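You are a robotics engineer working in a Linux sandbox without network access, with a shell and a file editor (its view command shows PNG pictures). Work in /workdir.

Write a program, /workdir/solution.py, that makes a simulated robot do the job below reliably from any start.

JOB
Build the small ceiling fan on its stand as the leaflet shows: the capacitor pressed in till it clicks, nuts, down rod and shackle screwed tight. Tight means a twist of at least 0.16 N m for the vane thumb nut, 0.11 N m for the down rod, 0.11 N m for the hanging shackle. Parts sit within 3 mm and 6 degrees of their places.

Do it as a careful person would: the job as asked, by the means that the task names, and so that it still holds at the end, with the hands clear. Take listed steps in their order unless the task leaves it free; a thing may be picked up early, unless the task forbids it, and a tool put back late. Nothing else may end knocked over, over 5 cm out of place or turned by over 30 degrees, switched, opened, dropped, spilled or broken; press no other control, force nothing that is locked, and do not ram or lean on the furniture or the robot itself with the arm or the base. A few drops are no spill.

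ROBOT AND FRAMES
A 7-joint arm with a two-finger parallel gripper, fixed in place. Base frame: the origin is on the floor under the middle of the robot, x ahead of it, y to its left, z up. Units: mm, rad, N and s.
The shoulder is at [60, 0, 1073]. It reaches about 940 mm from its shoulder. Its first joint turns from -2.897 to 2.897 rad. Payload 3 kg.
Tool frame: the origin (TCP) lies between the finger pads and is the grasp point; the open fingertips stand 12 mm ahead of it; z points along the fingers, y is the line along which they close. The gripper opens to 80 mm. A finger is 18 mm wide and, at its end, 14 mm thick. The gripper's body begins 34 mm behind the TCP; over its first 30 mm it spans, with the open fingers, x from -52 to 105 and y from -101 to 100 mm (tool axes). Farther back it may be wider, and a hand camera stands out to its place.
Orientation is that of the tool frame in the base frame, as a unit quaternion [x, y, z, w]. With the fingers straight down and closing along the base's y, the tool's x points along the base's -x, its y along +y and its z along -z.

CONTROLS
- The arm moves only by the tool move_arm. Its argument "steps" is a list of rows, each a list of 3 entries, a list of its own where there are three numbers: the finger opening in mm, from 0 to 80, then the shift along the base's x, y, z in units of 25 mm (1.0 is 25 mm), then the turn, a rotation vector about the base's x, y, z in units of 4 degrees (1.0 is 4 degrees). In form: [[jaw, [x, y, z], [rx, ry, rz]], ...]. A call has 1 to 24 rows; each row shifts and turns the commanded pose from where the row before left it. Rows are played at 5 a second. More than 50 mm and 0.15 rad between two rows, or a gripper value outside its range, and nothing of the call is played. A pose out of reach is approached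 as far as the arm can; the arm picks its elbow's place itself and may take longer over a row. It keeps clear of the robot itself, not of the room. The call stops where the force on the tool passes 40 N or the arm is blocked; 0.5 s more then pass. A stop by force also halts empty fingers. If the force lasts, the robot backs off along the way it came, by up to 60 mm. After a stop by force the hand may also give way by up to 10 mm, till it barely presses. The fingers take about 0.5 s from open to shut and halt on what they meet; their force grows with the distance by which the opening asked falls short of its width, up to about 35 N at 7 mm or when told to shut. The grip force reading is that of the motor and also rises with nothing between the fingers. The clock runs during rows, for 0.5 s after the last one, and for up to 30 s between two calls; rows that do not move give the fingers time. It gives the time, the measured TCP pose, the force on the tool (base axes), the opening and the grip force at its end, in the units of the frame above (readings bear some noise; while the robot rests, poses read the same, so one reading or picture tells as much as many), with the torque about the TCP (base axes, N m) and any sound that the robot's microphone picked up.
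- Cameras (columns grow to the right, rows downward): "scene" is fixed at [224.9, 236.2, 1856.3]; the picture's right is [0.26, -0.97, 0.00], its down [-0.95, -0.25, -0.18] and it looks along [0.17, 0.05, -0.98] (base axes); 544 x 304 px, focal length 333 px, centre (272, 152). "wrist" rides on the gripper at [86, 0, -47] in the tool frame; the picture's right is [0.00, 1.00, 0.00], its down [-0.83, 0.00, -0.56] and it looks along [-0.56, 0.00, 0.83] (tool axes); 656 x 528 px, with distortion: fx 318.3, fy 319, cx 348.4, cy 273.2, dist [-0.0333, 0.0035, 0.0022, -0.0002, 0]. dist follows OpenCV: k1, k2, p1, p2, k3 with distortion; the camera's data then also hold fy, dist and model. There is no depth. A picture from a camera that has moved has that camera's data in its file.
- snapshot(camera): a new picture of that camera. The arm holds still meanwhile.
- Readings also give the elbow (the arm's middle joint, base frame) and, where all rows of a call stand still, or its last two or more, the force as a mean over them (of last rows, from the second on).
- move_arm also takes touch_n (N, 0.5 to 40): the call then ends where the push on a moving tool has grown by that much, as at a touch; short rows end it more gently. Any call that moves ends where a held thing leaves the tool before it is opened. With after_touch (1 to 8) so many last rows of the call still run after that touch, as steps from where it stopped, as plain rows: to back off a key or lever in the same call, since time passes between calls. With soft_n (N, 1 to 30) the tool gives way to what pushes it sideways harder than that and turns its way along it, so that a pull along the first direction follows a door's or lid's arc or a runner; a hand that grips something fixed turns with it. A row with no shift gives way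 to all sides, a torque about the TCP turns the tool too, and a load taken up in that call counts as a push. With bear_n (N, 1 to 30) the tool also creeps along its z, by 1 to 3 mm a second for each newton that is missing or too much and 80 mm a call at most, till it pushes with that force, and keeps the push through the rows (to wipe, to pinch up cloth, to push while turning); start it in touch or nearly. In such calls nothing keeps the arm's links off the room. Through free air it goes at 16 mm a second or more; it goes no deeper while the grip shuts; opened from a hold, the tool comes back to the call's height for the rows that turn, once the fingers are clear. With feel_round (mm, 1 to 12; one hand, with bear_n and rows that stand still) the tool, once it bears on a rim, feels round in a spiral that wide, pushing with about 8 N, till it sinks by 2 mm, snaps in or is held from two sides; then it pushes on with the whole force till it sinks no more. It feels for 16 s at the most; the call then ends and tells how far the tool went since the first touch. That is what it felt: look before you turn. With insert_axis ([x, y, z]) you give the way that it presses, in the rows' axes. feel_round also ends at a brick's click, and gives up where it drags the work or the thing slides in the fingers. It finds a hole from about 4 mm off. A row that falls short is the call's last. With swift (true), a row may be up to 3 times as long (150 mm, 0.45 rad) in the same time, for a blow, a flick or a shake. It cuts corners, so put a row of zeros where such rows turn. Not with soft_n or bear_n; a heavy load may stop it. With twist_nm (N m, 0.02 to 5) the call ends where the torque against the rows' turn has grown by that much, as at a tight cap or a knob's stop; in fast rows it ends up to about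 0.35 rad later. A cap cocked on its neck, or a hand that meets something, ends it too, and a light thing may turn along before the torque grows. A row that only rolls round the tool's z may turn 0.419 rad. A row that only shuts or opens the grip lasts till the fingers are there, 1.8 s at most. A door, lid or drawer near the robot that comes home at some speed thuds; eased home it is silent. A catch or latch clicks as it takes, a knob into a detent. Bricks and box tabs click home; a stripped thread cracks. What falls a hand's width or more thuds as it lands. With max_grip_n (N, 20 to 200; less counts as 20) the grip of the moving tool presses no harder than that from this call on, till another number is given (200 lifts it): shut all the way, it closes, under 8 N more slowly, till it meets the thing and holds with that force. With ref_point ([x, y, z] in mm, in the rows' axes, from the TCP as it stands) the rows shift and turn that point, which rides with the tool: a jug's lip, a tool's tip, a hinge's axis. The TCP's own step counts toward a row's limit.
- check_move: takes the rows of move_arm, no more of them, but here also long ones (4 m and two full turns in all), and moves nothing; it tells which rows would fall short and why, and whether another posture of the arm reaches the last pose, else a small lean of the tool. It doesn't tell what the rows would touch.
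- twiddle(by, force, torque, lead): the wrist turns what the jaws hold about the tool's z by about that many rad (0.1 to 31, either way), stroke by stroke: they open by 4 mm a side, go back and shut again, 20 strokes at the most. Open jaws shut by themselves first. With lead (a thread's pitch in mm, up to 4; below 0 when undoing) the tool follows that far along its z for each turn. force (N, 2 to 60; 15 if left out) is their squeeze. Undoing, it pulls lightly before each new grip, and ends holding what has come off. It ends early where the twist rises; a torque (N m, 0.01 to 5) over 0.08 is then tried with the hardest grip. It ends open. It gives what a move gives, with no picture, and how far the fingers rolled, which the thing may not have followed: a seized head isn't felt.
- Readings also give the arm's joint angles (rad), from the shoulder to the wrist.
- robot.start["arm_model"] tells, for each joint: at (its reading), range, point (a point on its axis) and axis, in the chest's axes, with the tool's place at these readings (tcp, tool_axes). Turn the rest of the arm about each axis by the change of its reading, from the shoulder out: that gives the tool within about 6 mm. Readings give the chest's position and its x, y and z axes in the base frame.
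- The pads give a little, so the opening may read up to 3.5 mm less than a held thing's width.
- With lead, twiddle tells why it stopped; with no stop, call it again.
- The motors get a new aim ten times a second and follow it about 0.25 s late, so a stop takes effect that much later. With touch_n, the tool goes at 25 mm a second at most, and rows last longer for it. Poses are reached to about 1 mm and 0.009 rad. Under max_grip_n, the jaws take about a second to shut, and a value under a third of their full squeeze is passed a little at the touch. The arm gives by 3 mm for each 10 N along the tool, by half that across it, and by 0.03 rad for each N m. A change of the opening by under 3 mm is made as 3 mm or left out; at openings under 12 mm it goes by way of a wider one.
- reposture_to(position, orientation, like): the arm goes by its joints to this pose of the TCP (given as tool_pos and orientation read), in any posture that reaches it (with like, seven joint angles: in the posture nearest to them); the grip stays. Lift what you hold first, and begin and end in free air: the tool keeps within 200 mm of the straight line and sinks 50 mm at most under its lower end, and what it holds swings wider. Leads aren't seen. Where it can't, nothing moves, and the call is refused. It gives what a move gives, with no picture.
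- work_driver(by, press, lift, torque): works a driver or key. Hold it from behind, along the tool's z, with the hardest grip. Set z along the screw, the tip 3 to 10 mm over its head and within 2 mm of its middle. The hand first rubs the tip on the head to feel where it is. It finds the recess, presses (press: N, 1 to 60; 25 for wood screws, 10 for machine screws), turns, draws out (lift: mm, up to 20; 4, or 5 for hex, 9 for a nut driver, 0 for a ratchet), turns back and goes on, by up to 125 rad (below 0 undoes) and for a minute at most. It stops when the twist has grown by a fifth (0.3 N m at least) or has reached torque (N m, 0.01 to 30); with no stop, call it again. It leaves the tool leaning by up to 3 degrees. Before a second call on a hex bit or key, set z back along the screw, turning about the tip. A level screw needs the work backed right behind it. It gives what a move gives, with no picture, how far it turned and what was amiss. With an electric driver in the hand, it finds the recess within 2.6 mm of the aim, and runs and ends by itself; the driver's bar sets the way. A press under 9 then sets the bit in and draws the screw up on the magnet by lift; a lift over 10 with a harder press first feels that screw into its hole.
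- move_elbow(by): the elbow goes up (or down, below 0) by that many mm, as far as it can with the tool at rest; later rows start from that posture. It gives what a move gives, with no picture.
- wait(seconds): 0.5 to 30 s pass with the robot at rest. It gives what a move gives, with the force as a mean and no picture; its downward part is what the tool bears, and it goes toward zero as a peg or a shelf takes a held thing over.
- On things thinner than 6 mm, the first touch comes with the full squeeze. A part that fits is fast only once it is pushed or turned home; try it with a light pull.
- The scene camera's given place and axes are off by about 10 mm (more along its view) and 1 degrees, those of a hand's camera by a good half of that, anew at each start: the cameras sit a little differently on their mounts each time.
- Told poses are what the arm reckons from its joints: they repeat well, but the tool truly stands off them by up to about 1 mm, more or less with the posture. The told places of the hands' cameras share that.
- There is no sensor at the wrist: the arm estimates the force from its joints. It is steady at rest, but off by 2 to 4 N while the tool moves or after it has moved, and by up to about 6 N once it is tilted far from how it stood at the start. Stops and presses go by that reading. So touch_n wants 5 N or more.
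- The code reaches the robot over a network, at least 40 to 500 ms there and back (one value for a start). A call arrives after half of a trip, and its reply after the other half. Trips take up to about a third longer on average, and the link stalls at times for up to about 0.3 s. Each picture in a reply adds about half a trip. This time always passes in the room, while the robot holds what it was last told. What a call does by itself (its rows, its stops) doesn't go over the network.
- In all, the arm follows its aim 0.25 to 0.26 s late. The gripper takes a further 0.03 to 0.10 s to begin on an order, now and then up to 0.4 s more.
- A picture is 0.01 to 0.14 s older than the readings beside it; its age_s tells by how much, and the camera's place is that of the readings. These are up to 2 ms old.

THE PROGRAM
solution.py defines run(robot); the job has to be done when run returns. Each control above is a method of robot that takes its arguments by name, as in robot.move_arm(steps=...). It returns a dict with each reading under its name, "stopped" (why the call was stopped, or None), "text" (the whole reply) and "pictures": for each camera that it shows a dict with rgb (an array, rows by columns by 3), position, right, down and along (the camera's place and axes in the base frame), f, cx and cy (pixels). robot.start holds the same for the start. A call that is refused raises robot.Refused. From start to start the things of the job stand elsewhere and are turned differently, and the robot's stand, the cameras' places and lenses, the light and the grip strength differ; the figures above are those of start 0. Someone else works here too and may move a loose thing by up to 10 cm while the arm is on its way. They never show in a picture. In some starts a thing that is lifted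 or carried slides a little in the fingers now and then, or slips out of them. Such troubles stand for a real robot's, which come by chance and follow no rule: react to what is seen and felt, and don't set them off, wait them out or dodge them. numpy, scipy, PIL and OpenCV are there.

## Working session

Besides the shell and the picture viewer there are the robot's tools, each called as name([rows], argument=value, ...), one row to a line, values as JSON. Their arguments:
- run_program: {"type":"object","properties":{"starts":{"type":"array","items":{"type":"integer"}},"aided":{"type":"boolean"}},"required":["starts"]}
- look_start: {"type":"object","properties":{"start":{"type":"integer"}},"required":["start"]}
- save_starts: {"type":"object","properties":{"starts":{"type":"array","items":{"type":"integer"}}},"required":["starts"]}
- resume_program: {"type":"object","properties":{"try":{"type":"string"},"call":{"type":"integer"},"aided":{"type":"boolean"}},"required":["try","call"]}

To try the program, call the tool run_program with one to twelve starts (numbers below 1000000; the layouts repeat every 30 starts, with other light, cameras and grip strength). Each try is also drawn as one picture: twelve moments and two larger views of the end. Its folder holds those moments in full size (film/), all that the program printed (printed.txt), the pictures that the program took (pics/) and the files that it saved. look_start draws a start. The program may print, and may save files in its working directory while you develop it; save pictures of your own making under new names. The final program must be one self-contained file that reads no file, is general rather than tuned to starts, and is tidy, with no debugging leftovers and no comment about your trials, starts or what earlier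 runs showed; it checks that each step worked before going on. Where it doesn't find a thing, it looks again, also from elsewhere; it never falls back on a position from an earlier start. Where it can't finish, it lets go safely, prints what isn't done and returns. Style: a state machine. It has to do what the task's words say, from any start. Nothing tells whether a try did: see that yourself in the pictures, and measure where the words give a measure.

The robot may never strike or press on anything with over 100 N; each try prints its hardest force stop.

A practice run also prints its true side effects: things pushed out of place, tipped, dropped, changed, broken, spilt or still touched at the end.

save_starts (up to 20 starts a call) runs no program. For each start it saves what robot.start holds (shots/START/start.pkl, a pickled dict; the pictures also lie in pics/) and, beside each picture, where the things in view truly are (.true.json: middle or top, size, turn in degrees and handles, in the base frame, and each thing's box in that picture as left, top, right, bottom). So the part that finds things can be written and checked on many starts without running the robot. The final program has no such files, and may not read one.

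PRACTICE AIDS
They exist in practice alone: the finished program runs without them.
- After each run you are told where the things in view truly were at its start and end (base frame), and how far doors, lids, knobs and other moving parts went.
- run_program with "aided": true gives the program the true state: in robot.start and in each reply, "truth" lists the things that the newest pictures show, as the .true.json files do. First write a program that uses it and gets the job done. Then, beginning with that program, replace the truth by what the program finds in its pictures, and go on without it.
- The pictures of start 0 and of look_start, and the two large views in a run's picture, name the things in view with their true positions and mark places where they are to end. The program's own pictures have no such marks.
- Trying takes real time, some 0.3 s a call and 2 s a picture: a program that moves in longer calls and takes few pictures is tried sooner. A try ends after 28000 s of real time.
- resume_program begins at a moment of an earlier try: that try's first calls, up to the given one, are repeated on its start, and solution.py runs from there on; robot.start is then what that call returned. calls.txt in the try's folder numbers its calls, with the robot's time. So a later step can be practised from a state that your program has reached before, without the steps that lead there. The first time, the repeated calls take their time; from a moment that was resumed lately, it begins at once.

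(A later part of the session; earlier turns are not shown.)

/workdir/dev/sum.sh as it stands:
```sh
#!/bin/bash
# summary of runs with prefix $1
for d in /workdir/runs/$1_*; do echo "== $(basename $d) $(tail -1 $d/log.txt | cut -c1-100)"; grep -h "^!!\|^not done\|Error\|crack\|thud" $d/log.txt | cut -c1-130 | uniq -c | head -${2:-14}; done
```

```bash
cd /workdir; cat src/80_planner.py src/85_eyes.py
```

```text
# ---------------------------------------------------------------------- choosing the grip

PAD_MIDDLE = 3.0
MOST_LEAN = 58 * DEG
REGRIP_COST = 4.0


@dataclasses.dataclass(eq=False)
class Move:
    """How to take a part and where to put it: on a seat, or aside if `seat` is None.

    `grip` is the tool's pose in the part's frame, `tool` its pose at the taking, and `goal` the
    part's pose when it is let go.
    """

    part: Part
    hold: Hold
    grip: np.ndarray
    tool: np.ndarray
    goal: np.ndarray
    seat: int
    cost: float


@functools.cache
def grips(kind, hold, cramped):
    """The tool's poses in the part's frame for a hold, and their costs. Cramped ones use the pads' ends."""
    found, costs = [], []
    leans = np.arange(hold.leans[0], hold.leans[1] + 1, 4) * DEG
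    offsets = itertools.product((0, 3, 6, 8.5), (-5, 0, 5)) if cramped else ((0, 0), (3, 0), (6, 0))
    for spin, lean, (back, side) in itertools.product(hold.spins, leans, offsets):
        axes = about(Z, spin * DEG) @ about(X, hold.endwise * np.pi / 2) @ about(Y, lean) @ pointing_down(0.0)
        grip = pose(hold.centre - axes @ (side, 0, PAD_MIDDLE + back), axes)
        points = place(inverse(grip), kind.shape.surface(3.0))
        behind = points[points[:, 2] < -5] - 4 * Z
        if not (HAND.contains(behind).any() or fingers(round(hold.opening)).contains(points).any()):
            found.append(grip)
            costs.append(0.5 * abs(np.sin(lean / 2)) + 0.03 * (back - 3) ** 2 + 0.2 * abs(side))
    return np.array(found), np.array(costs) + 3 * (hold is not kind.holds[0])


def backed(hold, tools, by):
    """Tool poses drawn back along the way by which the open fingers come onto a part."""
    closing = tools[..., :3, 1]
    return pose(by * (-tools[..., :3, 2] if hold.wall else unit(Z - closing * closing[..., 2:]))) @ tools


def room(tools, opening, heights, spare=0):
    """How far the hand could sink from each pose, keeping its least distance plus `spare` sideways."""
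    gaps = [np.minimum(heights.gap_of(some, fingers(round(opening)).surface(3.5), 2 + spare) - 1.4,
                       heights.gap_of(some, HAND.surface(12.0), 8 + 2 * spare) - 4 - spare)
            for some in np.array_split(tools, len(tools) // 50 + 1)]
    return np.concatenate(gaps)


def ease(kinematics, tools, heights):
    """The cost of the arm's posture at each tool pose; infinite where it will not do."""
    joints, reached = kinematics.postures(tools)
    links, wrist = kinematics.links(joints)
    cost = 2 * length(yaw_and_lean(tools)[1]) ** 2 + 0.1 * (joints[:, 6] - kinematics.range[6].mean()) ** 2
    for angle, distance in ((0.6, 60), (0.4, 35), (0.25, 20)):
        cost += 0.7 * ~kinematics.at_ease(joints, wrist, angle, distance)
    usable = reached & kinematics.at_ease(joints, wrist, 0.15, 8) & (heights.link_gap(links) > 5)
    return np.where(usable, cost, np.inf)


def upright_pose(kinematics, position, heights, opening, yaws=circle(24)):
    """The easiest free tool pose that points straight down at a position, and its cost."""
    tools = pose(position, pointing_down(yaws))
    cost = ease(kinematics, tools, heights) + 10 * np.maximum(-room(tools, opening, heights), 0)
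    return tools[cost.argmin()], cost.min()


class Planner:
    """Finds the cheapest way for one part to a seat: in one grip, or by way of resting places.

    The parts in `gone` are reckoned to be out of the way.
    """

    def __init__(self, kinematics, scene, part, seat, gone=()):
        self.kinematics, self.scene, self.part, self.kind, self.seat = kinematics, scene, part, part.kind, seat
        self.now = scene.heights(part, *gone)
        self.later = self.now if self.kind is VANES else scene.heights(part, *gone, vanes=True)

    def reaching(self, hold, frames, some_grips, heights, may_rise=0.0, most_slope=0.8):
        """For each grip, the least cost over the part's poses, and the tool's pose for that."""
        tools = (frames[None] @ some_grips[:, None]).reshape(-1, 4, 4)
        cost, rise = np.full(len(tools), np.inf), np.zeros(len(tools))
        live = np.flatnonzero((-tools[:, 2, 2] > np.cos(MOST_LEAN)) & (np.abs(tools[:, 2, 1]) < most_slope))
        rise[live] = np.maximum(-room(tools[live], hold.opening, heights), 0)
        live, tools = live[rise[live] <= may_rise], raised(tools, rise)
        live = live[room(backed(hold, tools[live], 15), hold.opening, heights) >= 0]
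        if len(live):
            cost[live] = ease(self.kinematics, tools[live], heights) + rise[live] / 60 + 4 * tools[live, 2, 1] ** 2
            live = live[np.isfinite(cost[live])]
            for spare in (2, 6):
                cost[live] += room(tools[live], hold.opening, heights, spare) < -0.01
        best = np.arange(len(some_grips)) * len(frames) + cost.reshape(len(some_grips), -1).argmin(1)
        return cost[best], tools[best]

    def taking(self, hold, some_grips, heights):
        """The costs and tool poses for taking the part where it lies. A pose that has failed costs more."""
        kind, frame = self.kind, self.part.frame
        frames = (pose(frame[:3, 3], stood(frame[:3, 2])) if kind.round else frame) @ turns(kind.symmetry)
        if kind.reversible:
            frames = np.concatenate([frames, spun(kind.shape, frames, X, np.pi)])
        cost, tools = self.reaching(hold, frames, some_grips, heights)
        for failed in self.part.failed:
            cost += 4 * (length((tools - failed).reshape(-1, 16) / np.tile((1, 1, 1, 10), 4)) < 0.5)
        return cost, tools

    def seating(self, hold, some_grips):
        """The costs and tool poses for putting the part on its seat, as far down as it goes in the hand."""
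        kind, seat = self.kind, self.scene.seat(self.kind, self.seat)
        frames = raised(seat, 0.0 if kind.snaps else kind.rest) @ turns(1 if kind is VANES else 24)
        cost, tools = self.reaching(hold, frames, some_grips, self.later, kind.entry - 20 if kind.slides else 1.5)
        camera_outward = np.sum(tools[:, :3, 0] * seat[:3, 0], 1) > 0
        return cost + 3 * (kind is VANES) * camera_outward, tools

    def resting(self, hold, frame, some_grips):
        return self.reaching(hold, frame @ turns(min(self.kind.symmetry, 12)), some_grips, self.later, most_slope=0.25)

    def places(self):
        """Free poses for the part: upright near the motor's rim, upright or lying on the board or table."""
        shape, heights, scene = self.kind.shape, self.later, self.scene
        upright = turns(1 if self.kind.round else 4)
        lying = pose(axes=stood(heading(circle(8)))) @ pose(-shape.middle)
        frames = [pose(spot) @ upright for spot in place(scene.motor, 74 * heading(circle(3))) if shape.radius < 35]
        spots = np.vstack([place(scene.boards[1], patch((0, 0), 80, 20, [0])), scene.table])
        out = length((spots - self.kinematics.shoulder)[:, :2])
        cost = (np.maximum(np.abs(out - 560) - 100, 0) + length(spots - self.part.middle) / 3
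                + 1000 * (length(spots - self.part.middle) < 60) * self.part.in_the_way
                - sum(np.maximum(heights.gap(spots[:, None], margin), -60) for margin in (24, 40, 60, 90, 120)))
        for _ in range(2):
            spot = spots[cost.argmin()]
            frames.append(pose(spot) @ np.concatenate([upright, lying]))
            cost = cost + 1000 * (length(spots - spot) < 70)
        frames, points = np.concatenate(frames), shape.surface(4.0)
        frames = raised(frames, 0.3 - scene.floor().gap_of(frames, points, 0))
        return frames[(heights.gap_of(frames, points, 6) > -0.5) & (self.kind is not VANES)]

    def values(self):
        """For each resting place, the cost of getting from there to the seat."""
        options = [(hold, *grips(self.kind, hold, False)) for hold in self.kind.holds]
        final = np.concatenate([self.seating(hold, some)[0] for hold, some, _ in options])
        there = np.array([np.concatenate([self.resting(hold, frame, some)[0] + cost for hold, some, cost in options])
                          for frame in self.places]).reshape(-1, len(final))
        onward = final
        for _ in range(3):
            values = (there + onward).min(1) + REGRIP_COST
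            onward = np.minimum(final, (there + values[:, None]).min(0, initial=np.inf))
        return values

    def setting_aside(self, hold, some_grips):
        """The costs and tool poses for going on by way of a resting place."""
        cost, tools = np.full(len(some_grips), np.inf), some_grips.copy()
        for frame, value in zip(self.places, self.values):
            if np.isfinite(value):
                there, tools_there = self.resting(hold, frame, some_grips)
                better = there + value < cost
                cost[better], tools[better] = there[better] + value, tools_there[better]
        return cost, tools

    def complete(self, hold, some_grips, costs, tools, aside):
        """The best move that begins with one of these grips, or None."""
        onward, ends = (self.setting_aside if aside else self.seating)(hold, some_grips)
        k = (costs + onward).argmin()
        move = Move(self.part, hold, some_grips[k], tools[k], ends[k] @ inverse(some_grips[k]),
                    None if aside else self.seat, costs[k] + onward[k])
        return move if np.isfinite(move.cost) else None

    def plan(self, cramped, aside):
        moves = []
        for hold in self.kind.holds:
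            some, cost = grips(self.kind, hold, cramped)
            first, tools = self.taking(hold, some, self.now)
            live = np.isfinite(first)
            if live.any():
                moves.append(self.complete(hold, some[live], (cost + first)[live], tools[live], aside))
        return min(filter(None, moves), key=lambda move: move.cost, default=None)

    def best(self, asides=(False, True)):
        """The move to make, or None if the part cannot be taken."""
        return next(filter(None, (self.plan(cramped, aside) for cramped in (False, True) for aside in asides)), None)

    def takeable(self, heights, cramped):
        return any(np.isfinite(self.taking(hold, grips(self.kind, hold, cramped)[0], heights)[0]).any()
                   for hold in self.kind.holds)


def clearing(kinematics, scene, part):
    """The move that gets a part out of the way, or None."""
    part.in_the_way = True
    return Planner(kinematics, scene, part, scene.free_seats(part.kind)[0]).best(asides=(True,))


def before_vanes(kinematics, scene):
    """The move that saves a part from being shut in under a vane, or None."""
    vanes = np.vstack([place(scene.seat(VANES, seat), VANE.surface(12.0)) for seat in scene.free_seats(VANES)])
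    for part in scene.loose():
        if part.kind is not VANES and length((vanes - part.middle)[:, :2]).min() < 70 + part.kind.shape.radius:
            planner = Planner(kinematics, scene, part, 0, gone=scene.loose())
            if not planner.takeable(planner.later, False) and (move := clearing(kinematics, scene, part)):
                return move
    return None


def unblocking(kinematics, scene, part):
    """The move that takes away a neighbour which keeps the hand from a part, or None."""
    near = sorted((other for other in scene.loose() if other is not part and length(other.middle - part.middle) < 220),
                  key=lambda other: length((other.middle - part.middle)[:2]) + 100 * (other.kind is RODS))
    for gone in [[]] + [[other] for other in near] + [near]:
        planner = Planner(kinematics, scene, part, 0, gone)
        if planner.takeable(planner.now, True):
            move = next(filter(None, (clearing(kinematics, scene, other) for other in gone)), None)
            if move or not gone:
                return move
    return None


def next_move(kinematics, scene, kind):
    """The move that brings a part of this kind nearer to its seat, or None.

    Vanes are taken from the motor's side of their board, and the seat over that board is filled last.
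    """
    parts = sorted((part for part in scene.loose() if part.kind is kind),
                   key=lambda part: length(part.middle - scene.motor[:3, 3]))
    seat = max(scene.free_seats(kind), key=lambda seat: length(scene.seat(kind, seat)[:3] @ (100, 0, 0, 1)
                                                               - scene.boards[0][:3, 3]))
    moves = itertools.chain([before_vanes(kinematics, scene)] if kind is VANES else [],
                            (Planner(kinematics, scene, part, seat).best() for part in parts),
                            (unblocking(kinematics, scene, part) for part in parts))
    return next(filter(None, moves), None)


def nearer_place(kinematics, scene, most=44.0):
    """The shift of the stand, toward the arm and as short as will do, that brings all its threads in reach."""
    heights, around = HeightMap([]), scene.heights(motor=False)
    threads = np.vstack([(scene.motor @ kind.seats)[:, :3, 3] + kind.thread[2] * Z
                         for kind in LEAFLET_ORDER if kind.thread])
    inward, shifts = bearing(kinematics.shoulder - scene.motor[:3, 3]), [np.zeros(3)]
    for way in heading(inward + np.arange(-40, 41, 20) * DEG):
        along = np.outer(np.linspace(0, most, 5)[1:], way)
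        clear = around.gap_of(pose(along) @ scene.motor, MOTOR.surface(4.0), 4) > -0.5
        shifts.extend(along[np.cumprod(clear).astype(bool)])
    costs = [sum(min(upright_pose(kinematics, thread + shift, heights, 0)[1] ** 2, 50) for thread in threads)
             + (4 + length(shift) / 20) * shift.any() for shift in shifts]
    return shifts[np.argmin(costs)]


# -------------------------------------------------------------------------- looking about

class Lookout:
    """Takes the wrist camera round the table and keeps the scene up to date."""

    ALL_ROUND = ((180, 25), (90, 25), (0, 12), (-90, 25))
    MOTOR_VIEWS = ((180, 0, 230), (90, 35, 190), (0, 25, 190), (-90, 35, 190), (180, 55, 190), (180, 30, 160))
    CLOSE_SIDES = ((120, 32), (-120, 32), (180, 45), (60, 30), (-60, 30), (0, 25), (180, 0), (90, 50), (-90, 50))
    TALLEST = TABLE + 270

    def __init__(self, arm, scene):
        self.arm, self.scene, self.overviews = arm, scene, []
        self.shoulder = arm.kinematics.shoulder

    def look(self, target, distance, sides, heights):
        """Pictures of a point from sides given as (degrees round from the far side, degrees of slant)."""
        pictures = []
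        for azimuth, slant in sides:
            tool = viewpoint(self.arm, heights, target, distance,
                             bearing(target - self.shoulder) + azimuth * DEG, slant * DEG)
            if tool is not None:
                self.arm.travel(tool, heights)
                pictures.append(self.arm.picture())
        return pictures

    def within_reach(self, spots):
        distance = length((spots - self.shoulder)[:, :2])
        return spots[(distance > 280) & (distance < 1000)]

    def guess_motor(self):
        """Where the fixed camera seems to show the motor, and the score."""
        data = self.arm.robot.snapshot(camera="scene")["pictures"]["scene"]
        picture = Picture(data, told_camera(data))
        spots = self.within_reach(patch(self.shoulder, 1000, 8, [TABLE]))
        frames = search(MOTOR, about(Z, circle(20) / 3), spots[picture.shows(spots)], [picture], 5, 8, apart=60)
        return best_fit(MOTOR, frames, [picture], STANDING, reaches=(3, 2))

    def find_motor(self):
        """Find the motor and the leaflet roughly, from high up. The arm steps aside if it is in the way."""
        heights = HeightMap([], self.TALLEST)
        facing = bearing(self.arm.position - self.shoulder)
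        for aside in (0.8, -0.8, 1.5, -1.5, 0):
            guess, score = self.guess_motor()
            if score > 0.6:
                self.overviews = self.look(guess[:3, 3] - 72 * Z, 520, [(180, 15)], heights)
                frames = search(MOTOR, about(Z, circle(30) / 3), patch(guess[:3, 3], 72, 4, [TABLE]), self.overviews, 4, 3)
                motor, score = best_fit(MOTOR, frames, self.overviews, spring((10, 10, 10), (0.01, 0.01, 0.3)))
                if score > 0.5:
                    break
            turned = np.clip(facing + aside, -2.2, 2.2)
            self.arm.travel(pose(self.shoulder + 450 * heading(turned) + 60 * Z, pointing_down(turned)), heights)
        else:
            raise Trouble("the motor does not show")
        self.scene.motor = raised(levelled(motor), MOTOR_TOP - motor[2, 3])
        for side in (0.6, -0.6):
            beside = self.shoulder + about(Z, side) @ (guess[:3, 3] - self.shoulder) * 0.96
            self.overviews += self.look(np.r_[beside[:2], TABLE], 520, [(180, 15)], heights)
        self.find_leaflet(spare=30)

    def find_leaflet(self, spare=0.0):
        """Enter the leaflet, `spare` nearer than it shows. Unseen, it is reckoned with all along the back."""
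        motor = self.scene.motor[:3, 3] - 72 * Z
        outward = bearing(motor - self.shoulder)
        spots = patch(motor + 250 * heading(outward), 240, 6, [TABLE])
        frames = search(LEAFLET, about(Z, outward + np.arange(-50, 51, 2) * DEG), spots, self.overviews, 5, 6)
        frame, score = best_fit(LEAFLET, frames, self.overviews, STANDING, self.scene.bodies(), reaches=(8, 5, 3, 2))
        assumed = pose(motor, about(Z, outward)) @ pose([(150, -200, 0), (150, 200, 0)])
        self.scene.leaflets = [frame @ pose(-spare * X)] if score > 0.55 else list(assumed)

    def measure_motor(self):
        """Measure the motor closely, and with it the camera's place on the hand and the colour of white."""
        scene, pictures = self.scene, []
        heights = scene.heights()
        heights.tops = np.maximum(heights.tops, np.float32(TABLE + 180) * (
            length(grid(*map(np.arange, heights.SIZE)) - np.array(heights.cells(scene.motor[:3, 3])))
            .reshape(heights.SIZE) > 190 / heights.CELL))
        for azimuth, slant, distance in self.MOTOR_VIEWS:
            pictures += self.look(scene.motor[:3, 3], distance, [(azimuth, slant)], heights)
        frame, score = calibrate(MOTOR, scene.motor, pictures)
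        if score < 0.55 or len(pictures) < 4:
            raise Trouble("the motor does not show")
        frame = best_fit(MOTOR, frame @ turns(3), pictures, STANDING)[0]
        scene.motor = calibrate(MOTOR, frame, pictures, reaches=(3, 2))[0]
        self.arm.mount = inverse(pictures[0].tool) @ pictures[0].camera
        scene.white = np.median(np.vstack([picture.tints(place(frame, ring(62, 0))) for picture in pictures]), 0)
        for picture in self.overviews:
            picture.camera = picture.tool @ self.arm.mount
        self.find_leaflet()

    def find_boards(self):
        """Find the two boards, the vanes' first, and the bare table."""
        scene, pictures = self.scene, self.overviews
        spots = self.within_reach(patch(scene.motor[:3, 3], 600, 6, [TABLE]))
        spots = spots[np.abs(length(spots - scene.motor[:3, 3]) - 400) < 190]
        fits = [refine(BOARD, frame, pictures, STANDING)
                for frame in search(BOARD, about(Z, circle(30) / 4), spots, pictures, 5, 5, apart=200)]
        wooden = [(frame, score) for frame, score in fits if score > 0.5 and self.share(frame, WOOD) > 0.5]
        if len(wooden) < 2:
            raise Trouble("the boards do not show")
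        boards = [frame for frame, _ in sorted(wooden, key=lambda fit: -fit[1])[:2]]
        scene.boards = sorted(boards, key=lambda board: -self.share(board, RED_BROWN))
        scene.table = self.bare_table(self.within_reach(patch(scene.motor[:3, 3], 700, 5, [TABLE])))

    def share(self, board, tints):
        """The share of a board's top that has such a colour."""
        spots = place(board, patch((0, 0), 110, 5, [0]))
        return np.concatenate([self.scene.coloured(tints, picture.tints(spots)[picture.shows(spots)])
                               for picture in self.overviews]).mean()

    def bare_table(self, spots):
        """The spots of a grid that lie well within an area with the colour of the table round the stand."""
        sample = place(self.scene.motor, np.vstack([radius * heading(circle(3)) - 72 * Z for radius in (130, 140)]))
        colour = np.median(self.overviews[0].tints(sample), 0)
        alike = [(np.abs(picture.tints(spots) - colour) < (0.1, 0.16, 1.2)).all(1) & picture.shows(spots)
                 for picture in self.overviews]
        cells = tuple(np.round((spots - spots.min(0))[:, :2] / 5).astype(int).T)
        bare = np.zeros([index.max() + 1 for index in cells], np.uint8)
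        bare[cells] = np.any(alike, 0)
        return spots[cv2.distanceTransform(np.pad(bare, 1), cv2.DIST_L2, 3)[1:-1, 1:-1][cells] > 12]

    def survey(self, centre, kinds, half=210, sides=ALL_ROUND):
        """Look over the table round a point: correct or forget the loose parts there, and find new ones."""
        scene = self.scene
        pictures = self.look(centre, 330, sides, scene.heights(wary=True))
        scene.review(pictures, centre, half)
        for kind in scene.missing():
            if kind in kinds and pictures:
                scene.find(kind, self.within_reach(patch(centre, half, 4, [TABLE])), pictures)
        return pictures

    def survey_boards(self):
        vanes, others = (board[:3, 3] for board in self.scene.boards)
        self.survey(others, EASIEST_SEEN_FIRST[1:])
        self.survey(vanes, [VANES], 150, [(120, 20), (-120, 20)])
        self.scene.mark_pegs()

    def follow_motor(self):
        """Measure the motor again, also if it has been moved."""
        scene = self.scene
        pictures = self.look(scene.motor[:3, 3], 330, self.ALL_ROUND, HeightMap([], self.TALLEST))
        frame, score = refine(MOTOR, scene.motor, pictures, STANDING, scene.bodies()[1:], reaches=(8, 5, 3, 2))
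        if score < 0.55:
            frames = search(MOTOR, about(Z, circle(30) / 3), patch(scene.motor[:3, 3], 140, 4, [TABLE]), pictures, 3, 3)
            frames = [raised(frame, MOTOR_TOP - frame[2, 3]) @ third for frame in frames for third in turns(3)]
            frame, score = best_fit(MOTOR, frames, pictures, STANDING)
        if score < 0.4:
            raise Trouble("the motor does not show")
        scene.move_motor(frame)

    def close_views(self, part):
        """Pictures of a part from close by, each from another side from which it is not hidden."""
        scene, heights, eyes = self.scene, self.scene.heights(), []
        for least_shown, (azimuth, slant) in itertools.product((0.75, 0.4), self.CLOSE_SIDES):
            tool = viewpoint(self.arm, heights, part.middle, 150 + part.kind.shape.radius,
                             bearing(part.middle - self.shoulder) + azimuth * DEG, slant * DEG)
            if tool is None:
                continue
            eye = (tool @ self.arm.mount)[:3, 3]
            apart = all(unit(eye - part.middle) @ unit(other - part.middle) < np.cos(28 * DEG) for other in eyes)
            if apart and unhidden(scene.outline(part, eye), eye, scene.bodies(part)).mean() > least_shown:
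                eyes.append(eye)
                self.arm.travel(tool, heights)
                yield self.arm.picture()

    def inspect(self, part):
        """Measure a loose part closely, or forget it. A first look from higher up shows if things were moved."""
        scene, kind, known = self.scene, part.kind, len(self.scene.parts)
        scene.review(self.look(part.middle, 320, [(180, 15)], scene.heights()), part.middle, 220)
        if len(scene.parts) < known:
            return
        views = self.close_views(part)
        pictures = list(itertools.islice(views, 2))
        fits = [scene.measure(part, pictures), scene.fit_near(kind, part.middle, 6, pictures, part)] if pictures else []
        frame, score = max(fits[:1] if kind is CAPACITORS else fits, key=lambda fit: fit[1], default=(None, 0.0))
        if not scene.believable(kind, frame, score, pictures, part):
            scene.forget(part)
            return
        part.frame, part.inspected = frame, True
        if kind is CAPACITORS:
            part.lettering += sum(lettering(frame, picture) for picture in pictures)
            while abs(part.lettering) < 6 and (picture := next(views, None)):
                part.lettering += lettering(scene.glimpse(part, picture)[0], picture)
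            if part.lettering < 0:
                part.frame, part.lettering = spun(kind.shape, frame, X, np.pi), -part.lettering
        scene.review(pictures, part.middle, 130)

    def on_fan(self, part):
        """Where a part that was put on its seat shows, at any height on the way down, or None."""
        scene, kind = self.scene, part.kind
        part.frame = pose(scene.seat(kind, part.seat)[:3, 3], part.frame[:3, :3])
        pictures = list(itertools.islice(self.close_views(part), 2))
        frame, score = refine(MOTOR, scene.motor, pictures, ABOUT_THERE, scene.bodies()[1:])
        if score > 0.5 and not kind.slides and kind is not SHACKLES:
            scene.move_motor(frame)
        seat, screens = scene.seat(kind, part.seat), scene.bodies(part)
        spins = turns(36)[:18] if kind is SHACKLES else turns(1)
        for levels in ([0.0], np.arange(2, kind.entry + 3, 2)):
            frames = np.concatenate([raised(seat, level) @ spins for level in levels])
            rough = match(kind.shape, frames[:, :3, :3], place(frames, kind.shape.middle[None]), pictures, 1.5)
            frame, score = best_fit(kind.shape, frames[np.argsort(-rough[:, 0])[:3]], pictures, SEATED, screens)
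            if score > kind.least_score and scene.looks_like(kind, frame, pictures):
                return frame
        return None
```

```bash
cd /workdir; cat src/90_job.py
```

```text
# ------------------------------------------------------------------- the part in the hand

def seen_grip(kind, grip, picture):
    """The grip as a picture shows it, allowing for a slide between the pads, and the score."""
    tool, shape = picture.tool, kind.shape

    def fit(frame, along_view, twist):
        middle = place(frame, shape.middle)
        view, closing = unit(tool[:3, 3] - picture.eye), tool[:3, 1]
        axes = np.c_[np.cross(closing, view), closing, view]
        return refine(shape, frame, [picture], spring((1, 1, along_view), (0.002, twist, 0.002), axes, tool[:3, 3] - middle))

    frame, score = fit(tool @ inverse(grip), 0.03, 0.003)
    if score < 0.5 or length((frame @ grip - tool)[:3, 3]) > 2.2:
        slides = grid(np.arange(-12, 13, 1.5), [0.0], np.arange(-6, 19, 1.5))
        frames = tool @ pose(slides, about(Y, np.arange(-30, 31, 3) * DEG)[:, None]) @ inverse(grip)
        rough = match(shape, frames[:, 0, :3, :3], place(frames, shape.middle[None])[..., 0, :], [picture], 1.0)
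        fits = [fit(start, 0.5, 0.03) for start in [frame, *frames.reshape(-1, 4, 4)[np.argsort(-rough.ravel())[:5]]]]
        frame, score = max(fits, key=lambda found: found[1])
    return inverse(frame) @ tool, score


# ---------------------------------------------------------------------- the state machine

State = enum.Enum("State", "FIND_FAN SURVEY DRAW_NEAR CHOOSE SEEK INSPECT TAKE SET_ASIDE FIT PRESS TIGHTEN CHECK "
                           "RECOVER REGAIN REVIEW LEAVE END")


class Job:
    """Each state is the method of the same name, which does one step and gives the next state."""

    MOST_SETBACKS, MOST_STEPS = 25, 400
    HOVER = 10.0

    def __init__(self, robot):
        self.arm, self.scene = Arm(robot), Scene()
        self.kinematics, self.lookout = self.arm.kinematics, Lookout(self.arm, self.scene)
        self.move, self.setbacks, self.searches = None, 0, 0
        self.surveyed, self.unsure = False, False

    def run(self, state=State.FIND_FAN):
        for step in itertools.count():
            if state is State.END:
                return
            if state is not State.LEAVE and (self.setbacks > self.MOST_SETBACKS or step > self.MOST_STEPS):
                state = State.LEAVE
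            try:
                state = getattr(self, state.name.lower())()
            except (Trouble, self.arm.robot.Refused) as trouble:
                self.set_back(f"{state.name.lower()}: {trouble}")
                state = State.END if state is State.LEAVE else State.RECOVER

    def set_back(self, what):
        print(what)
        self.setbacks += 1

    def find_fan(self):
        self.lookout.find_motor()
        self.lookout.measure_motor()
        self.lookout.find_boards()
        return State.SURVEY

    def survey(self):
        self.lookout.survey_boards()
        self.surveyed = True
        return State.DRAW_NEAR

    def draw_near(self):
        """Draw the stand a little nearer by the motor's middle stud, if its threads are out of easy reach."""
        arm, scene = self.arm, self.scene
        shift = nearer_place(self.kinematics, scene)
        if shift.any():
            heights = scene.heights()
            tool = upright_pose(self.kinematics, scene.motor[:3, 3] + 16 * Z, heights, 22)[0]
            arm.opening = 22.0
            arm.travel(raised(tool, 20), heights)
            if arm.follow([tool], 3.0, touch_n=8):
                arm.grip(0)
                arm.follow([pose(shift) @ arm.tool], 3.0)
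                scene.move_motor(pose((arm.position - tool[:3, 3]) * (1, 1, 0)) @ scene.motor)
                arm.grip(22)
            arm.follow([raised(arm.tool, 30)])
            self.lookout.follow_motor()
        return State.CHOOSE

    def choose(self):
        """Pick the next move, by the leaflet's order."""
        scene = self.scene
        kind = next((kind for kind in LEAFLET_ORDER if scene.free_seats(kind)), None)
        if kind is None:
            return State.REVIEW
        if scene.missing() and (scene.lost_at or not self.searches):
            return State.SEEK
        self.move = next_move(self.kinematics, scene, kind)
        if self.move is not None:
            return State.TAKE if self.move.part.inspected else State.INSPECT
        self.set_back(f"no {kind.name} can be taken")
        self.setbacks += 4
        for part in scene.of_kind(kind):
            if part.seat is None:
                self.lookout.inspect(part)
        return State.SEEK if kind in scene.missing() else State.CHOOSE

    def seek(self):
        """Look for the missing parts: where they were last, then farther and farther afield."""
        scene, motor = self.scene, self.scene.motor[:3, 3]
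        self.searches += 1
        afield = place(pose(motor, about(Z, self.searches)), np.vstack([300 * heading(circle(6)), 560 * heading(circle(10))]))
        places = [*scene.lost_at[::-1], motor, *(board[:3, 3] for board in scene.boards), *self.lookout.within_reach(afield)]
        for centre in places:
            self.lookout.survey(np.r_[centre[:2], TABLE], LEAFLET_ORDER)
            if not scene.missing():
                break
        scene.lost_at = []
        return State.CHOOSE

    def inspect(self):
        self.lookout.inspect(self.move.part)
        return State.CHOOSE

    def take(self):
        arm, scene, move = self.arm, self.scene, self.move
        part, hold = move.part, move.hold
        part.frame, part.inspected = move.tool @ inverse(move.grip), False
        arm.opening = hold.opening
        arm.travel(raised(backed(hold, move.tool, 15), 25), scene.heights())
        frame, score = scene.glimpse(part, arm.picture())
        tool = pose(place(frame, move.grip[:3, 3]), frame[:3, :3] @ move.grip[:3, :3])
        if score < 0.7 * part.kind.least_score or length((tool - move.tool)[:3, 3]) > 4:
            self.set_back(f"the {part.kind.name} is not where it was")
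            part.failed.append(move.tool)
            return State.CHOOSE
        part.frame = frame
        if arm.follow([backed(hold, tool, 15), tool], 3.0, touch_n=8):
            arm.settle(tool)
        short = (inverse(tool) @ arm.tool)[:3, 3]
        if length(short) < 3.5:
            arm.grip(0)
            if -4.5 < arm.width - hold.width < 2.5 and arm.width > hold.width / 3:
                move.grip = move.grip @ pose(short * (1, 0, 1))
                arm.load, arm.least_width = place(inverse(move.grip), part.kind.shape.surface(4.0)), arm.width / 3
                arm.follow([raised(arm.tool, 20)], 8.0)
                return State.SET_ASIDE if move.seat is None else State.FIT
        self.set_back(f"the fingers did not get hold of the {part.kind.name}")
        part.failed.append(move.tool)
        self.let_go()
        return State.CHOOSE

    def let_go(self):
        """Open the fingers and draw them off the part."""
        arm, move = self.arm, self.move
        if arm.load is not None:
            move.part.frame = arm.tool @ inverse(move.grip)
        arm.grip(move.hold.opening)
        off = backed(move.hold, arm.tool, 15)
        arm.follow([off, raised(off, 15)], 8.0)

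    def look_at_load(self):
        """Measure the part in the hand. Gives the picture, and whether the part has slid."""
        arm, move = self.arm, self.move
        picture = arm.picture()
        grip, score = seen_grip(move.part.kind, move.grip, picture)
        change = inverse(move.grip) @ grip
        if score < 0.3:
            return picture, False
        move.grip, arm.load = grip, place(inverse(grip), move.part.kind.shape.surface(4.0))
        return picture, length(change[:3, 3]) > 2.5 or length(turn_vector(change[:3, :3])) > 4 * DEG

    def replan(self, asides):
        """Choose anew where the held part goes. If nothing else will do, it goes back to where it lay."""
        move = self.move
        planner = Planner(self.kinematics, self.scene, move.part, self.scene.free_seats(move.part.kind)[0]
                          if move.seat is None else move.seat)
        moves = (planner.complete(move.hold, move.grip[None], np.zeros(1), move.tool[None], aside) for aside in asides)
        back = dataclasses.replace(move, goal=move.tool @ inverse(move.grip), seat=None)
        self.move = next(filter(None, moves), back)
        return State.SET_ASIDE if self.move.seat is None else State.FIT

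    def set_aside(self):
        arm, move = self.arm, self.move
        arm.travel(raised(move.goal @ move.grip, self.HOVER + 5), self.scene.heights(move.part))
        arm.sink(self.HOVER + 10, 5)
        self.let_go()
        return State.REGAIN if self.unsure else State.CHOOSE

    def fit(self):
        """Hold the part over its seat, line the two up by a picture of both, and put it on."""
        arm, scene, move = self.arm, self.scene, self.move
        part, kind = move.part, move.part.kind
        seat = scene.seat(kind, move.seat)
        carrier = scene.motor if kind.carrier is MOTOR else scene.seat(RODS, 0)
        over = raised(move.goal, seat[2, 3] + kind.entry + self.HOVER - move.goal[2, 3])
        for attempt in range(3):
            arm.travel(over @ move.grip @ pose(kind.peek * Y), scene.heights(part))
            picture, slid = self.look_at_load()
            if slid:
                self.set_back(f"the {kind.name} has slid in the fingers")
                return self.replan((False, True))
            screens = [body for body in scene.bodies(part) if body[0] is not kind.carrier]
            seen, score = refine(kind.carrier, carrier, [picture], NEARLY_THERE,
                                 [*screens, (kind.shape, arm.tool @ inverse(move.grip))])
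            if score < 0.35:
                raise Trouble("the fan is not where it was")
            aim = seen @ inverse(carrier) @ over @ move.grip
            arm.follow([aim] if kind.peek else [], 10.0)
            arm.settle(raised(aim, 4 - self.HOVER))
            if self.put_on(seat, feel=attempt > 0):
                break
            self.set_back(f"the {kind.name} did not go on")
            arm.follow([over @ move.grip], 5.0)
        else:
            self.unsure = True
            return self.replan((True,))
        if kind.snaps and not part.fast:
            self.set_back("the capacitor went in without a click: it is upside down")
            arm.follow([over @ move.grip], 5.0)
            move.grip, part.lettering = spun(kind.shape, pose(), X, np.pi) @ move.grip, 100.0
            return self.replan((True,))
        self.let_go()
        part.seat = move.seat
        return State.TIGHTEN if kind.thread else State.CHECK

    def height_over(self, seat):
        return (self.arm.tool @ inverse(self.move.grip) - seat)[2, 3]

    def put_on(self, seat, feel):
        """Lower the held part onto its seat; if told to, feel round where it sticks. Tells whether it went on."""
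        arm, move, kind = self.arm, self.move, self.move.part.kind
        if kind.snaps:
            arm.sink(self.height_over(seat) + 9, 24, 1.0)
            move.part.fast = arm.heard("snap")
            if feel and not move.part.fast and self.height_over(seat) > 2:
                arm.feel_round(28)
                move.part.fast = arm.heard("snap")
            return move.part.fast or self.height_over(seat) < 2
        lowest = (move.goal - seat)[2, 3] if kind.slides else kind.rest - 4
        gone_on = kind.entry - 12 if kind.slides else min(kind.rest + 4, (kind.entry + kind.rest) / 2)
        arm.sink(self.height_over(seat) - lowest, 10 if kind.slides else 6, 3.0 if kind.slides else 1.5)
        if feel and self.height_over(seat) > gone_on:
            arm.feel_round(8)
            if lowest < self.height_over(seat) < kind.entry - 2:
                arm.sink(self.height_over(seat) - lowest, 8)
        return self.height_over(seat) < gone_on

    def press(self):
        """Push the capacitor home with the shut fingers."""
        arm, part, heights = self.arm, self.move.part, self.scene.heights()
        top = place(part.frame, 36 * Z)
        arm.opening = 0.0
        arm.travel(upright_pose(self.kinematics, top + 20 * Z, heights, 0)[0], heights)
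        arm.sink(22, 25, 1.0)
        part.fast = part.fast or arm.heard("snap")
        arm.follow([raised(arm.tool, 20)])
        self.setbacks += 1
        return State.CHECK

    def tighten(self):
        """Screw the part down from straight above until it is tight."""
        arm, scene, part = self.arm, self.scene, self.move.part
        kind, (pitch, torque, height) = part.kind, part.kind.thread
        yaws = circle(24) if kind.round else bearing(part.frame[:3, 0]) + circle(kind.symmetry)
        arm.opening = kind.holds[0].opening
        tool = upright_pose(self.kinematics, part.frame[:3, 3] + height * Z, scene.heights(part), arm.opening, yaws)[0]
        arm.travel(raised(tool, 25), scene.heights())
        if arm.follow([tool], 3.0, touch_n=8):
            arm.settle(tool)
            lowest = scene.seat(kind, part.seat)[2, 3] + height - 3
            for _ in range(4):
                if not part.fast and arm.position[2] > lowest:
                    part.fast = arm.twiddle(pitch, torque)
        arm.follow([raised(arm.tool, 25)], 8.0)
        return State.CHECK

    def check(self):
        """See that the part sits in its place; if it does not, go back to the step that it needs."""
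        scene, part = self.scene, self.move.part
        kind, frame = part.kind, self.lookout.on_fan(part)
        if frame is None:
            self.set_back(f"the {kind.name} does not show on its seat")
            scene.forget(part)
            return State.REGAIN
        seat = scene.seat(kind, part.seat)
        offset = (inverse(seat) @ frame)[:3, 3]
        on_axis, down = length(offset[:2]) < 2.5, offset[2] < 2
        if on_axis and down and (part.fast or not (kind.thread or kind.snaps)):
            part.frame, part.done, self.searches = pose(seat[:3, 3], levelled(frame)[:3, :3]), True, 1
            return State.CHOOSE
        self.set_back(f"the {kind.name} is not home")
        part.frame, part.fast = frame, False
        if on_axis and kind.thread and offset[2] < kind.rest + 2.5:
            return State.TIGHTEN
        if on_axis and kind.snaps and not down and offset[2] < kind.entry + 1:
            return State.PRESS
        part.seat = None
        return State.CHOOSE

    def recover(self):
        """After a trouble: get the hand clear, and put down what it holds."""
        arm, scene, move = self.arm, self.scene, self.move
        self.unsure = True
        if arm.load is None and arm.opening == 0:
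            arm.grip(min(arm.width + 9, 80))
            if move is not None and move.part in scene.loose():
                move.part.frame = arm.tool @ inverse(move.grip)
                if move.seat is not None and length((move.part.frame - move.goal)[:2, 3]) < 10:
                    move.part.seat = move.seat
                else:
                    scene.forget(move.part)
        arm.follow([raised(arm.tool, 40)], 10.0)
        arm.unwind(TABLE + 450)
        if arm.load is not None:
            return self.replan((True,))
        return State.REGAIN if self.surveyed else State.FIND_FAN

    def regain(self):
        """After a trouble: see again where the fan and the loose parts are."""
        scene = self.scene
        self.lookout.follow_motor()
        self.unsure = False
        if self.move is not None and self.move.part in scene.parts and self.move.part.seat is not None:
            return State.CHECK
        if not scene.lost_at:
            self.lookout.survey(scene.boards[1][:3, 3], LEAFLET_ORDER)
        return State.CHOOSE

    def review(self):
        """See the finished fan from three sides: all that can be seen has to be in its place still."""
        scene = self.scene
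        pictures = self.lookout.look(scene.motor[:3, 3] + 60 * Z, 330, [(110, 40), (180, 40), (-110, 40)], scene.heights())
        for part in scene.parts:
            scores = [scene.glimpse(part, picture)[1] for picture in scene.in_view(part, pictures)]
            part.done &= max(scores, default=1.0) > 0.6 * part.kind.least_score
        return State.LEAVE

    def leave(self):
        """Put down what is held, take the hand clear, and tell what is not done."""
        arm, scene = self.arm, self.scene
        for kind in LEAFLET_ORDER:
            if wanting := len(kind.seats) - sum(part.done for part in scene.of_kind(kind)):
                print(f"not done: {wanting} x {kind.name}")
        if arm.load is not None:
            self.replan((True,))
            self.set_aside()
        if scene.motor is not None:
            facing = bearing(scene.motor[:3, 3] - self.kinematics.shoulder)
            arm.travel(pose(self.kinematics.shoulder + 400 * heading(facing) + 50 * Z, pointing_down(facing)),
                       scene.heights(wary=True))
        return State.END


def run(robot):
    Job(robot).run()
```

```bash
cd /workdir; dev/sum.sh 021 30; cat dev/st.py dev/ed.py dev/ds.py; cat dev/sc.py dev/t19.py
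```

```text
== 021_start16 END setbacks 3 calls 601 cpu 105 MB 343 done 12
      1 !! check: a pose is out of reach
      1 !! the thumb nut is not home
      1 !! the down rod is not home
== 021_start18 END setbacks 3 calls 544 cpu 92 MB 328 done 12
      1 !! the thumb nut did not go on
      1 !! the down rod is not home
      1 !! the shackle did not go on
== 021_start21 END setbacks 30 calls 350 cpu 88 MB 335 done 6
      6 !! no capacitor can be taken
      1 not done: 1 x capacitor
      1 not done: 1 x down rod
      1 not done: 1 x motor canopy
      1 not done: 1 x sleeve
      1 not done: 1 x ceiling canopy
      1 not done: 1 x shackle
== 021_start23 END setbacks 4 calls 1607 cpu 472 MB 362 done 5
      2 !! fit: the part has slipped out of the fingers
      1     .340 move  p [686.2 230.2 947.1] F [-0.5  1.  -1.3] T-0.07 w 0.0 j3 0.35 heard: thud | stopped in row 15: the held thing left 
      1 !! fit: the part has slipped out of the fingers
      1 !! set_aside: the part has slipped out of the fingers
      1 not done: 1 x thumb nut
      1 not done: 1 x capacitor
      1 not done: 1 x down rod
      1 not done: 1 x motor canopy
      1 not done: 1 x sleeve
      1 not done: 1 x ceiling canopy
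      1 not done: 1 x shackle
== 021_start24 END setbacks 26 calls 629 cpu 167 MB 336 done 5
      2 !! no thumb nut can be taken
     11 !! take: the part has slipped out of the fingers
      1 !! no thumb nut can be taken
      1 not done: 1 x thumb nut
      1 not done: 1 x capacitor
      1 not done: 1 x down rod
      1 not done: 1 x motor canopy
      1 not done: 1 x sleeve
      1 not done: 1 x ceiling canopy
      1 not done: 1 x shackle
== 021_start28 END setbacks 7 calls 743 cpu 123 MB 334 done 12
      5 !! fit: a pose is out of reach
      1 !! the thumb nut is not home
      1 !! the shackle did not go on
import pickle,glob,cv2,numpy as np,fan as F,ds
class U(pickle.Unpickler):
    def persistent_load(s,p):
        K={k.name:k for k in F.LEAFLET_ORDER}
        if p in('robot','none'): return None
        return K[p[1]].holds[p[2]] if p[0]=='hold' else K[p[1]] if p[0]=='kind' else getattr(F,p[1])
def job(run,n):
    f=sorted(g for g in glob.glob(f'/workdir/runs/{run}/s/*.pkl') if int(g.split('/')[-1][:4])<=n)
    k=[g for g in f if g.split('/')[-1][:4]==f[-1].split('/')[-1][:4]]; k=[g for g in k if 'choose' not in g] or k
    return U(open(k[-1],'rb')).load()[0]
def pic(run,n):
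    d=pickle.load(open(f'/workdir/runs/{run}/p/{n:04d}.pkl','rb')); d['data']['rgb']=cv2.imread(f'/workdir/runs/{run}/p/{n:04d}.png')[:,:,::-1]
    p=F.Picture(d['data'],d['tool']@d['mount'],d['tool'],d['width']); p.info=d; return p
def nums(run): return [int(g.split('/')[-1][:4]) for g in sorted(glob.glob(f'/workdir/runs/{run}/p/*.pkl'))]
def sub(f,a,b,n=1):
    f='/workdir/src/'+f; s=open(f).read(); assert s.count(a)>=1,(f,a); open(f,'w').write(s.replace(a,b,n))
def between(f,a,b,new):
    f='/workdir/src/'+f; s=open(f).read(); i=s.index(a); j=s.index(b,i); open(f,'w').write(s[:i]+new+s[j:])
import pickle,glob,cv2,numpy as np
np.set_printoptions(precision=2,suppress=True,linewidth=200)
def starts(): return sorted({int(f.split('_start')[1].split('/')[0]) for f in glob.glob('/workdir/runs/*/set.pkl')})
def load(s): return pickle.load(open(sorted(glob.glob(f'/workdir/runs/*_start{s}/set.pkl'))[-1],'rb'))
def sheet(ims,cols,f='/workdir/view/a.png',scale=1):
    ims=[cv2.resize(i,None,fx=scale,fy=scale,interpolation=cv2.INTER_AREA if scale<1 else cv2.INTER_CUBIC) for i in ims]
    h=max(i.shape[0] for i in ims); w=max(i.shape[1] for i in ims)
    ims=[cv2.copyMakeBorder(i if i.ndim==3 else cv2.cvtColor(i,cv2.COLOR_GRAY2BGR),0,h-i.shape[0],0,w-i.shape[1],0) for i in ims]
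    while len(ims)%cols: ims.append(np.zeros_like(ims[0]))
    cv2.imwrite(f,np.vstack([np.hstack(ims[i:i+cols]) for i in range(0,len(ims),cols)]))
def bgr(p): return np.ascontiguousarray(p['data']['rgb'][:,:,::-1])
def label(im,t): cv2.putText(im,t,(4,16),0,.5,(0,255,255),1); return im
import fan as F
def pics(d,tag,mount=None):
    return [F.Picture(p['data'],p['tool']@(F.CAMERA_MOUNT if mount is None else mount),p['tool'],p['width']) for p in d['pics'] if p['tag']==tag]
def draw(p,things,size=None,S=1,text=''):
    uv=[]
    for sh,M in things:
        P=F.place(M,sh.edges(F.place(F.inverse(M),p.eye))[0]); uv.append(p.pixels(P[p.shows(P)]))
    uv=np.vstack(uv) if uv else np.zeros((0,2))
    im=(255*(p.rgb[:,:,::-1]/255.)**.7).astype('u1'); o=np.zeros(2)
    if size and len(uv):
        m=((uv.min(0)+uv.max(0))/2).astype(int); h=int(np.ptp(uv,axis=0).max()/2*1.1+8)
        im=cv2.copyMakeBorder(im,h,h,h,h,0)[m[1]:m[1]+2*h,m[0]:m[0]+2*h]; o=m-h; S=size/(2*h)
    im=cv2.resize(im,(size,size) if size else None,fx=S,fy=S,interpolation=cv2.INTER_CUBIC)
    for q in (uv-o+.5)*S-.5: cv2.circle(im,tuple((q*16).astype(int).tolist()),16,(255,0,255),-1,cv2.LINE_AA,4)
    return label(im,text)
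import pickle,glob,numpy as np,fan as F,ds
def starts(): return sorted({int(f.split('_start')[1].split('/')[0]) for f in glob.glob('/workdir/runs/*/scene.pkl')})
def load(s): return pickle.load(open(sorted(glob.glob(f'/workdir/runs/*_start{s}/scene.pkl'))[-1],'rb'))
K={k.name:k for k in F.LEAFLET_ORDER}
def scene(d):
    S=F.Scene(); c=d['scene']
    S.motor,S.white,S.boards,S.pegs,S.leaflets,S.table=c['motor'],c['white'],c['boards'],c['pegs'],c['leaflets'],c['table']
    S.parts=[F.Part(K[n],f.copy()) for n,f in c['parts']]
    return S
import sc,t16,sys,time,numpy as np,fan as F
for s in (map(int,sys.argv[1:]) if len(sys.argv)>1 else sc.starts()):
    d=sc.load(s); S=sc.scene(d); arm=F.Arm(t16.R(d)); K=arm.kinematics; L=F.Lookout(arm,S); t=time.time()
    L.overviews=[F.Picture(p['data'],p['tool']@d['scene']['mount'],p['tool'],p['width']) for p in d['pics'] if p['tag']=='over']
    S.table=L.bare_table(L.within_reach(F.patch(S.motor[:3,3],700,5,[F.TABLE])))
    sh=F.nearer_place(K,S); S.move_motor(F.pose(sh)@S.motor); out=['shift %.0f'%F.length(sh)]
    for k in F.LEAFLET_ORDER:
        n=0
        while S.free_seats(k) and any(p.kind is k for p in S.loose()):
            m=F.next_move(K,S,k); n+=1
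            if m is None or n>8: out.append('**FAIL %s**'%k.name); S.parts=[p for p in S.parts if p.kind is not k or p.seat is not None]; break
            p=m.part; lean=lambda T:np.degrees(F.length(F.yaw_and_lean(T)[1]))
            out.append('%s%s%s %.0f/%.0f c%.1f'%(p.kind.name[:3],'' if m.hold is p.kind.holds[0] else 'H%d'%p.kind.holds.index(m.hold),'' if m.seat is not None else '>ASIDE(z%.0f t%.0f)'%(F.place(m.goal,p.kind.shape.middle)[2],np.degrees(F.tilt(m.goal))),lean(m.tool),lean(m.goal@m.grip),m.cost))
            p.seat=m.seat; p.frame=m.goal if m.seat is None else S.seat(p.kind,m.seat)
    print(s,'%.0fs'%(time.time()-t),len(S.table),' | '.join(out),flush=True)
```

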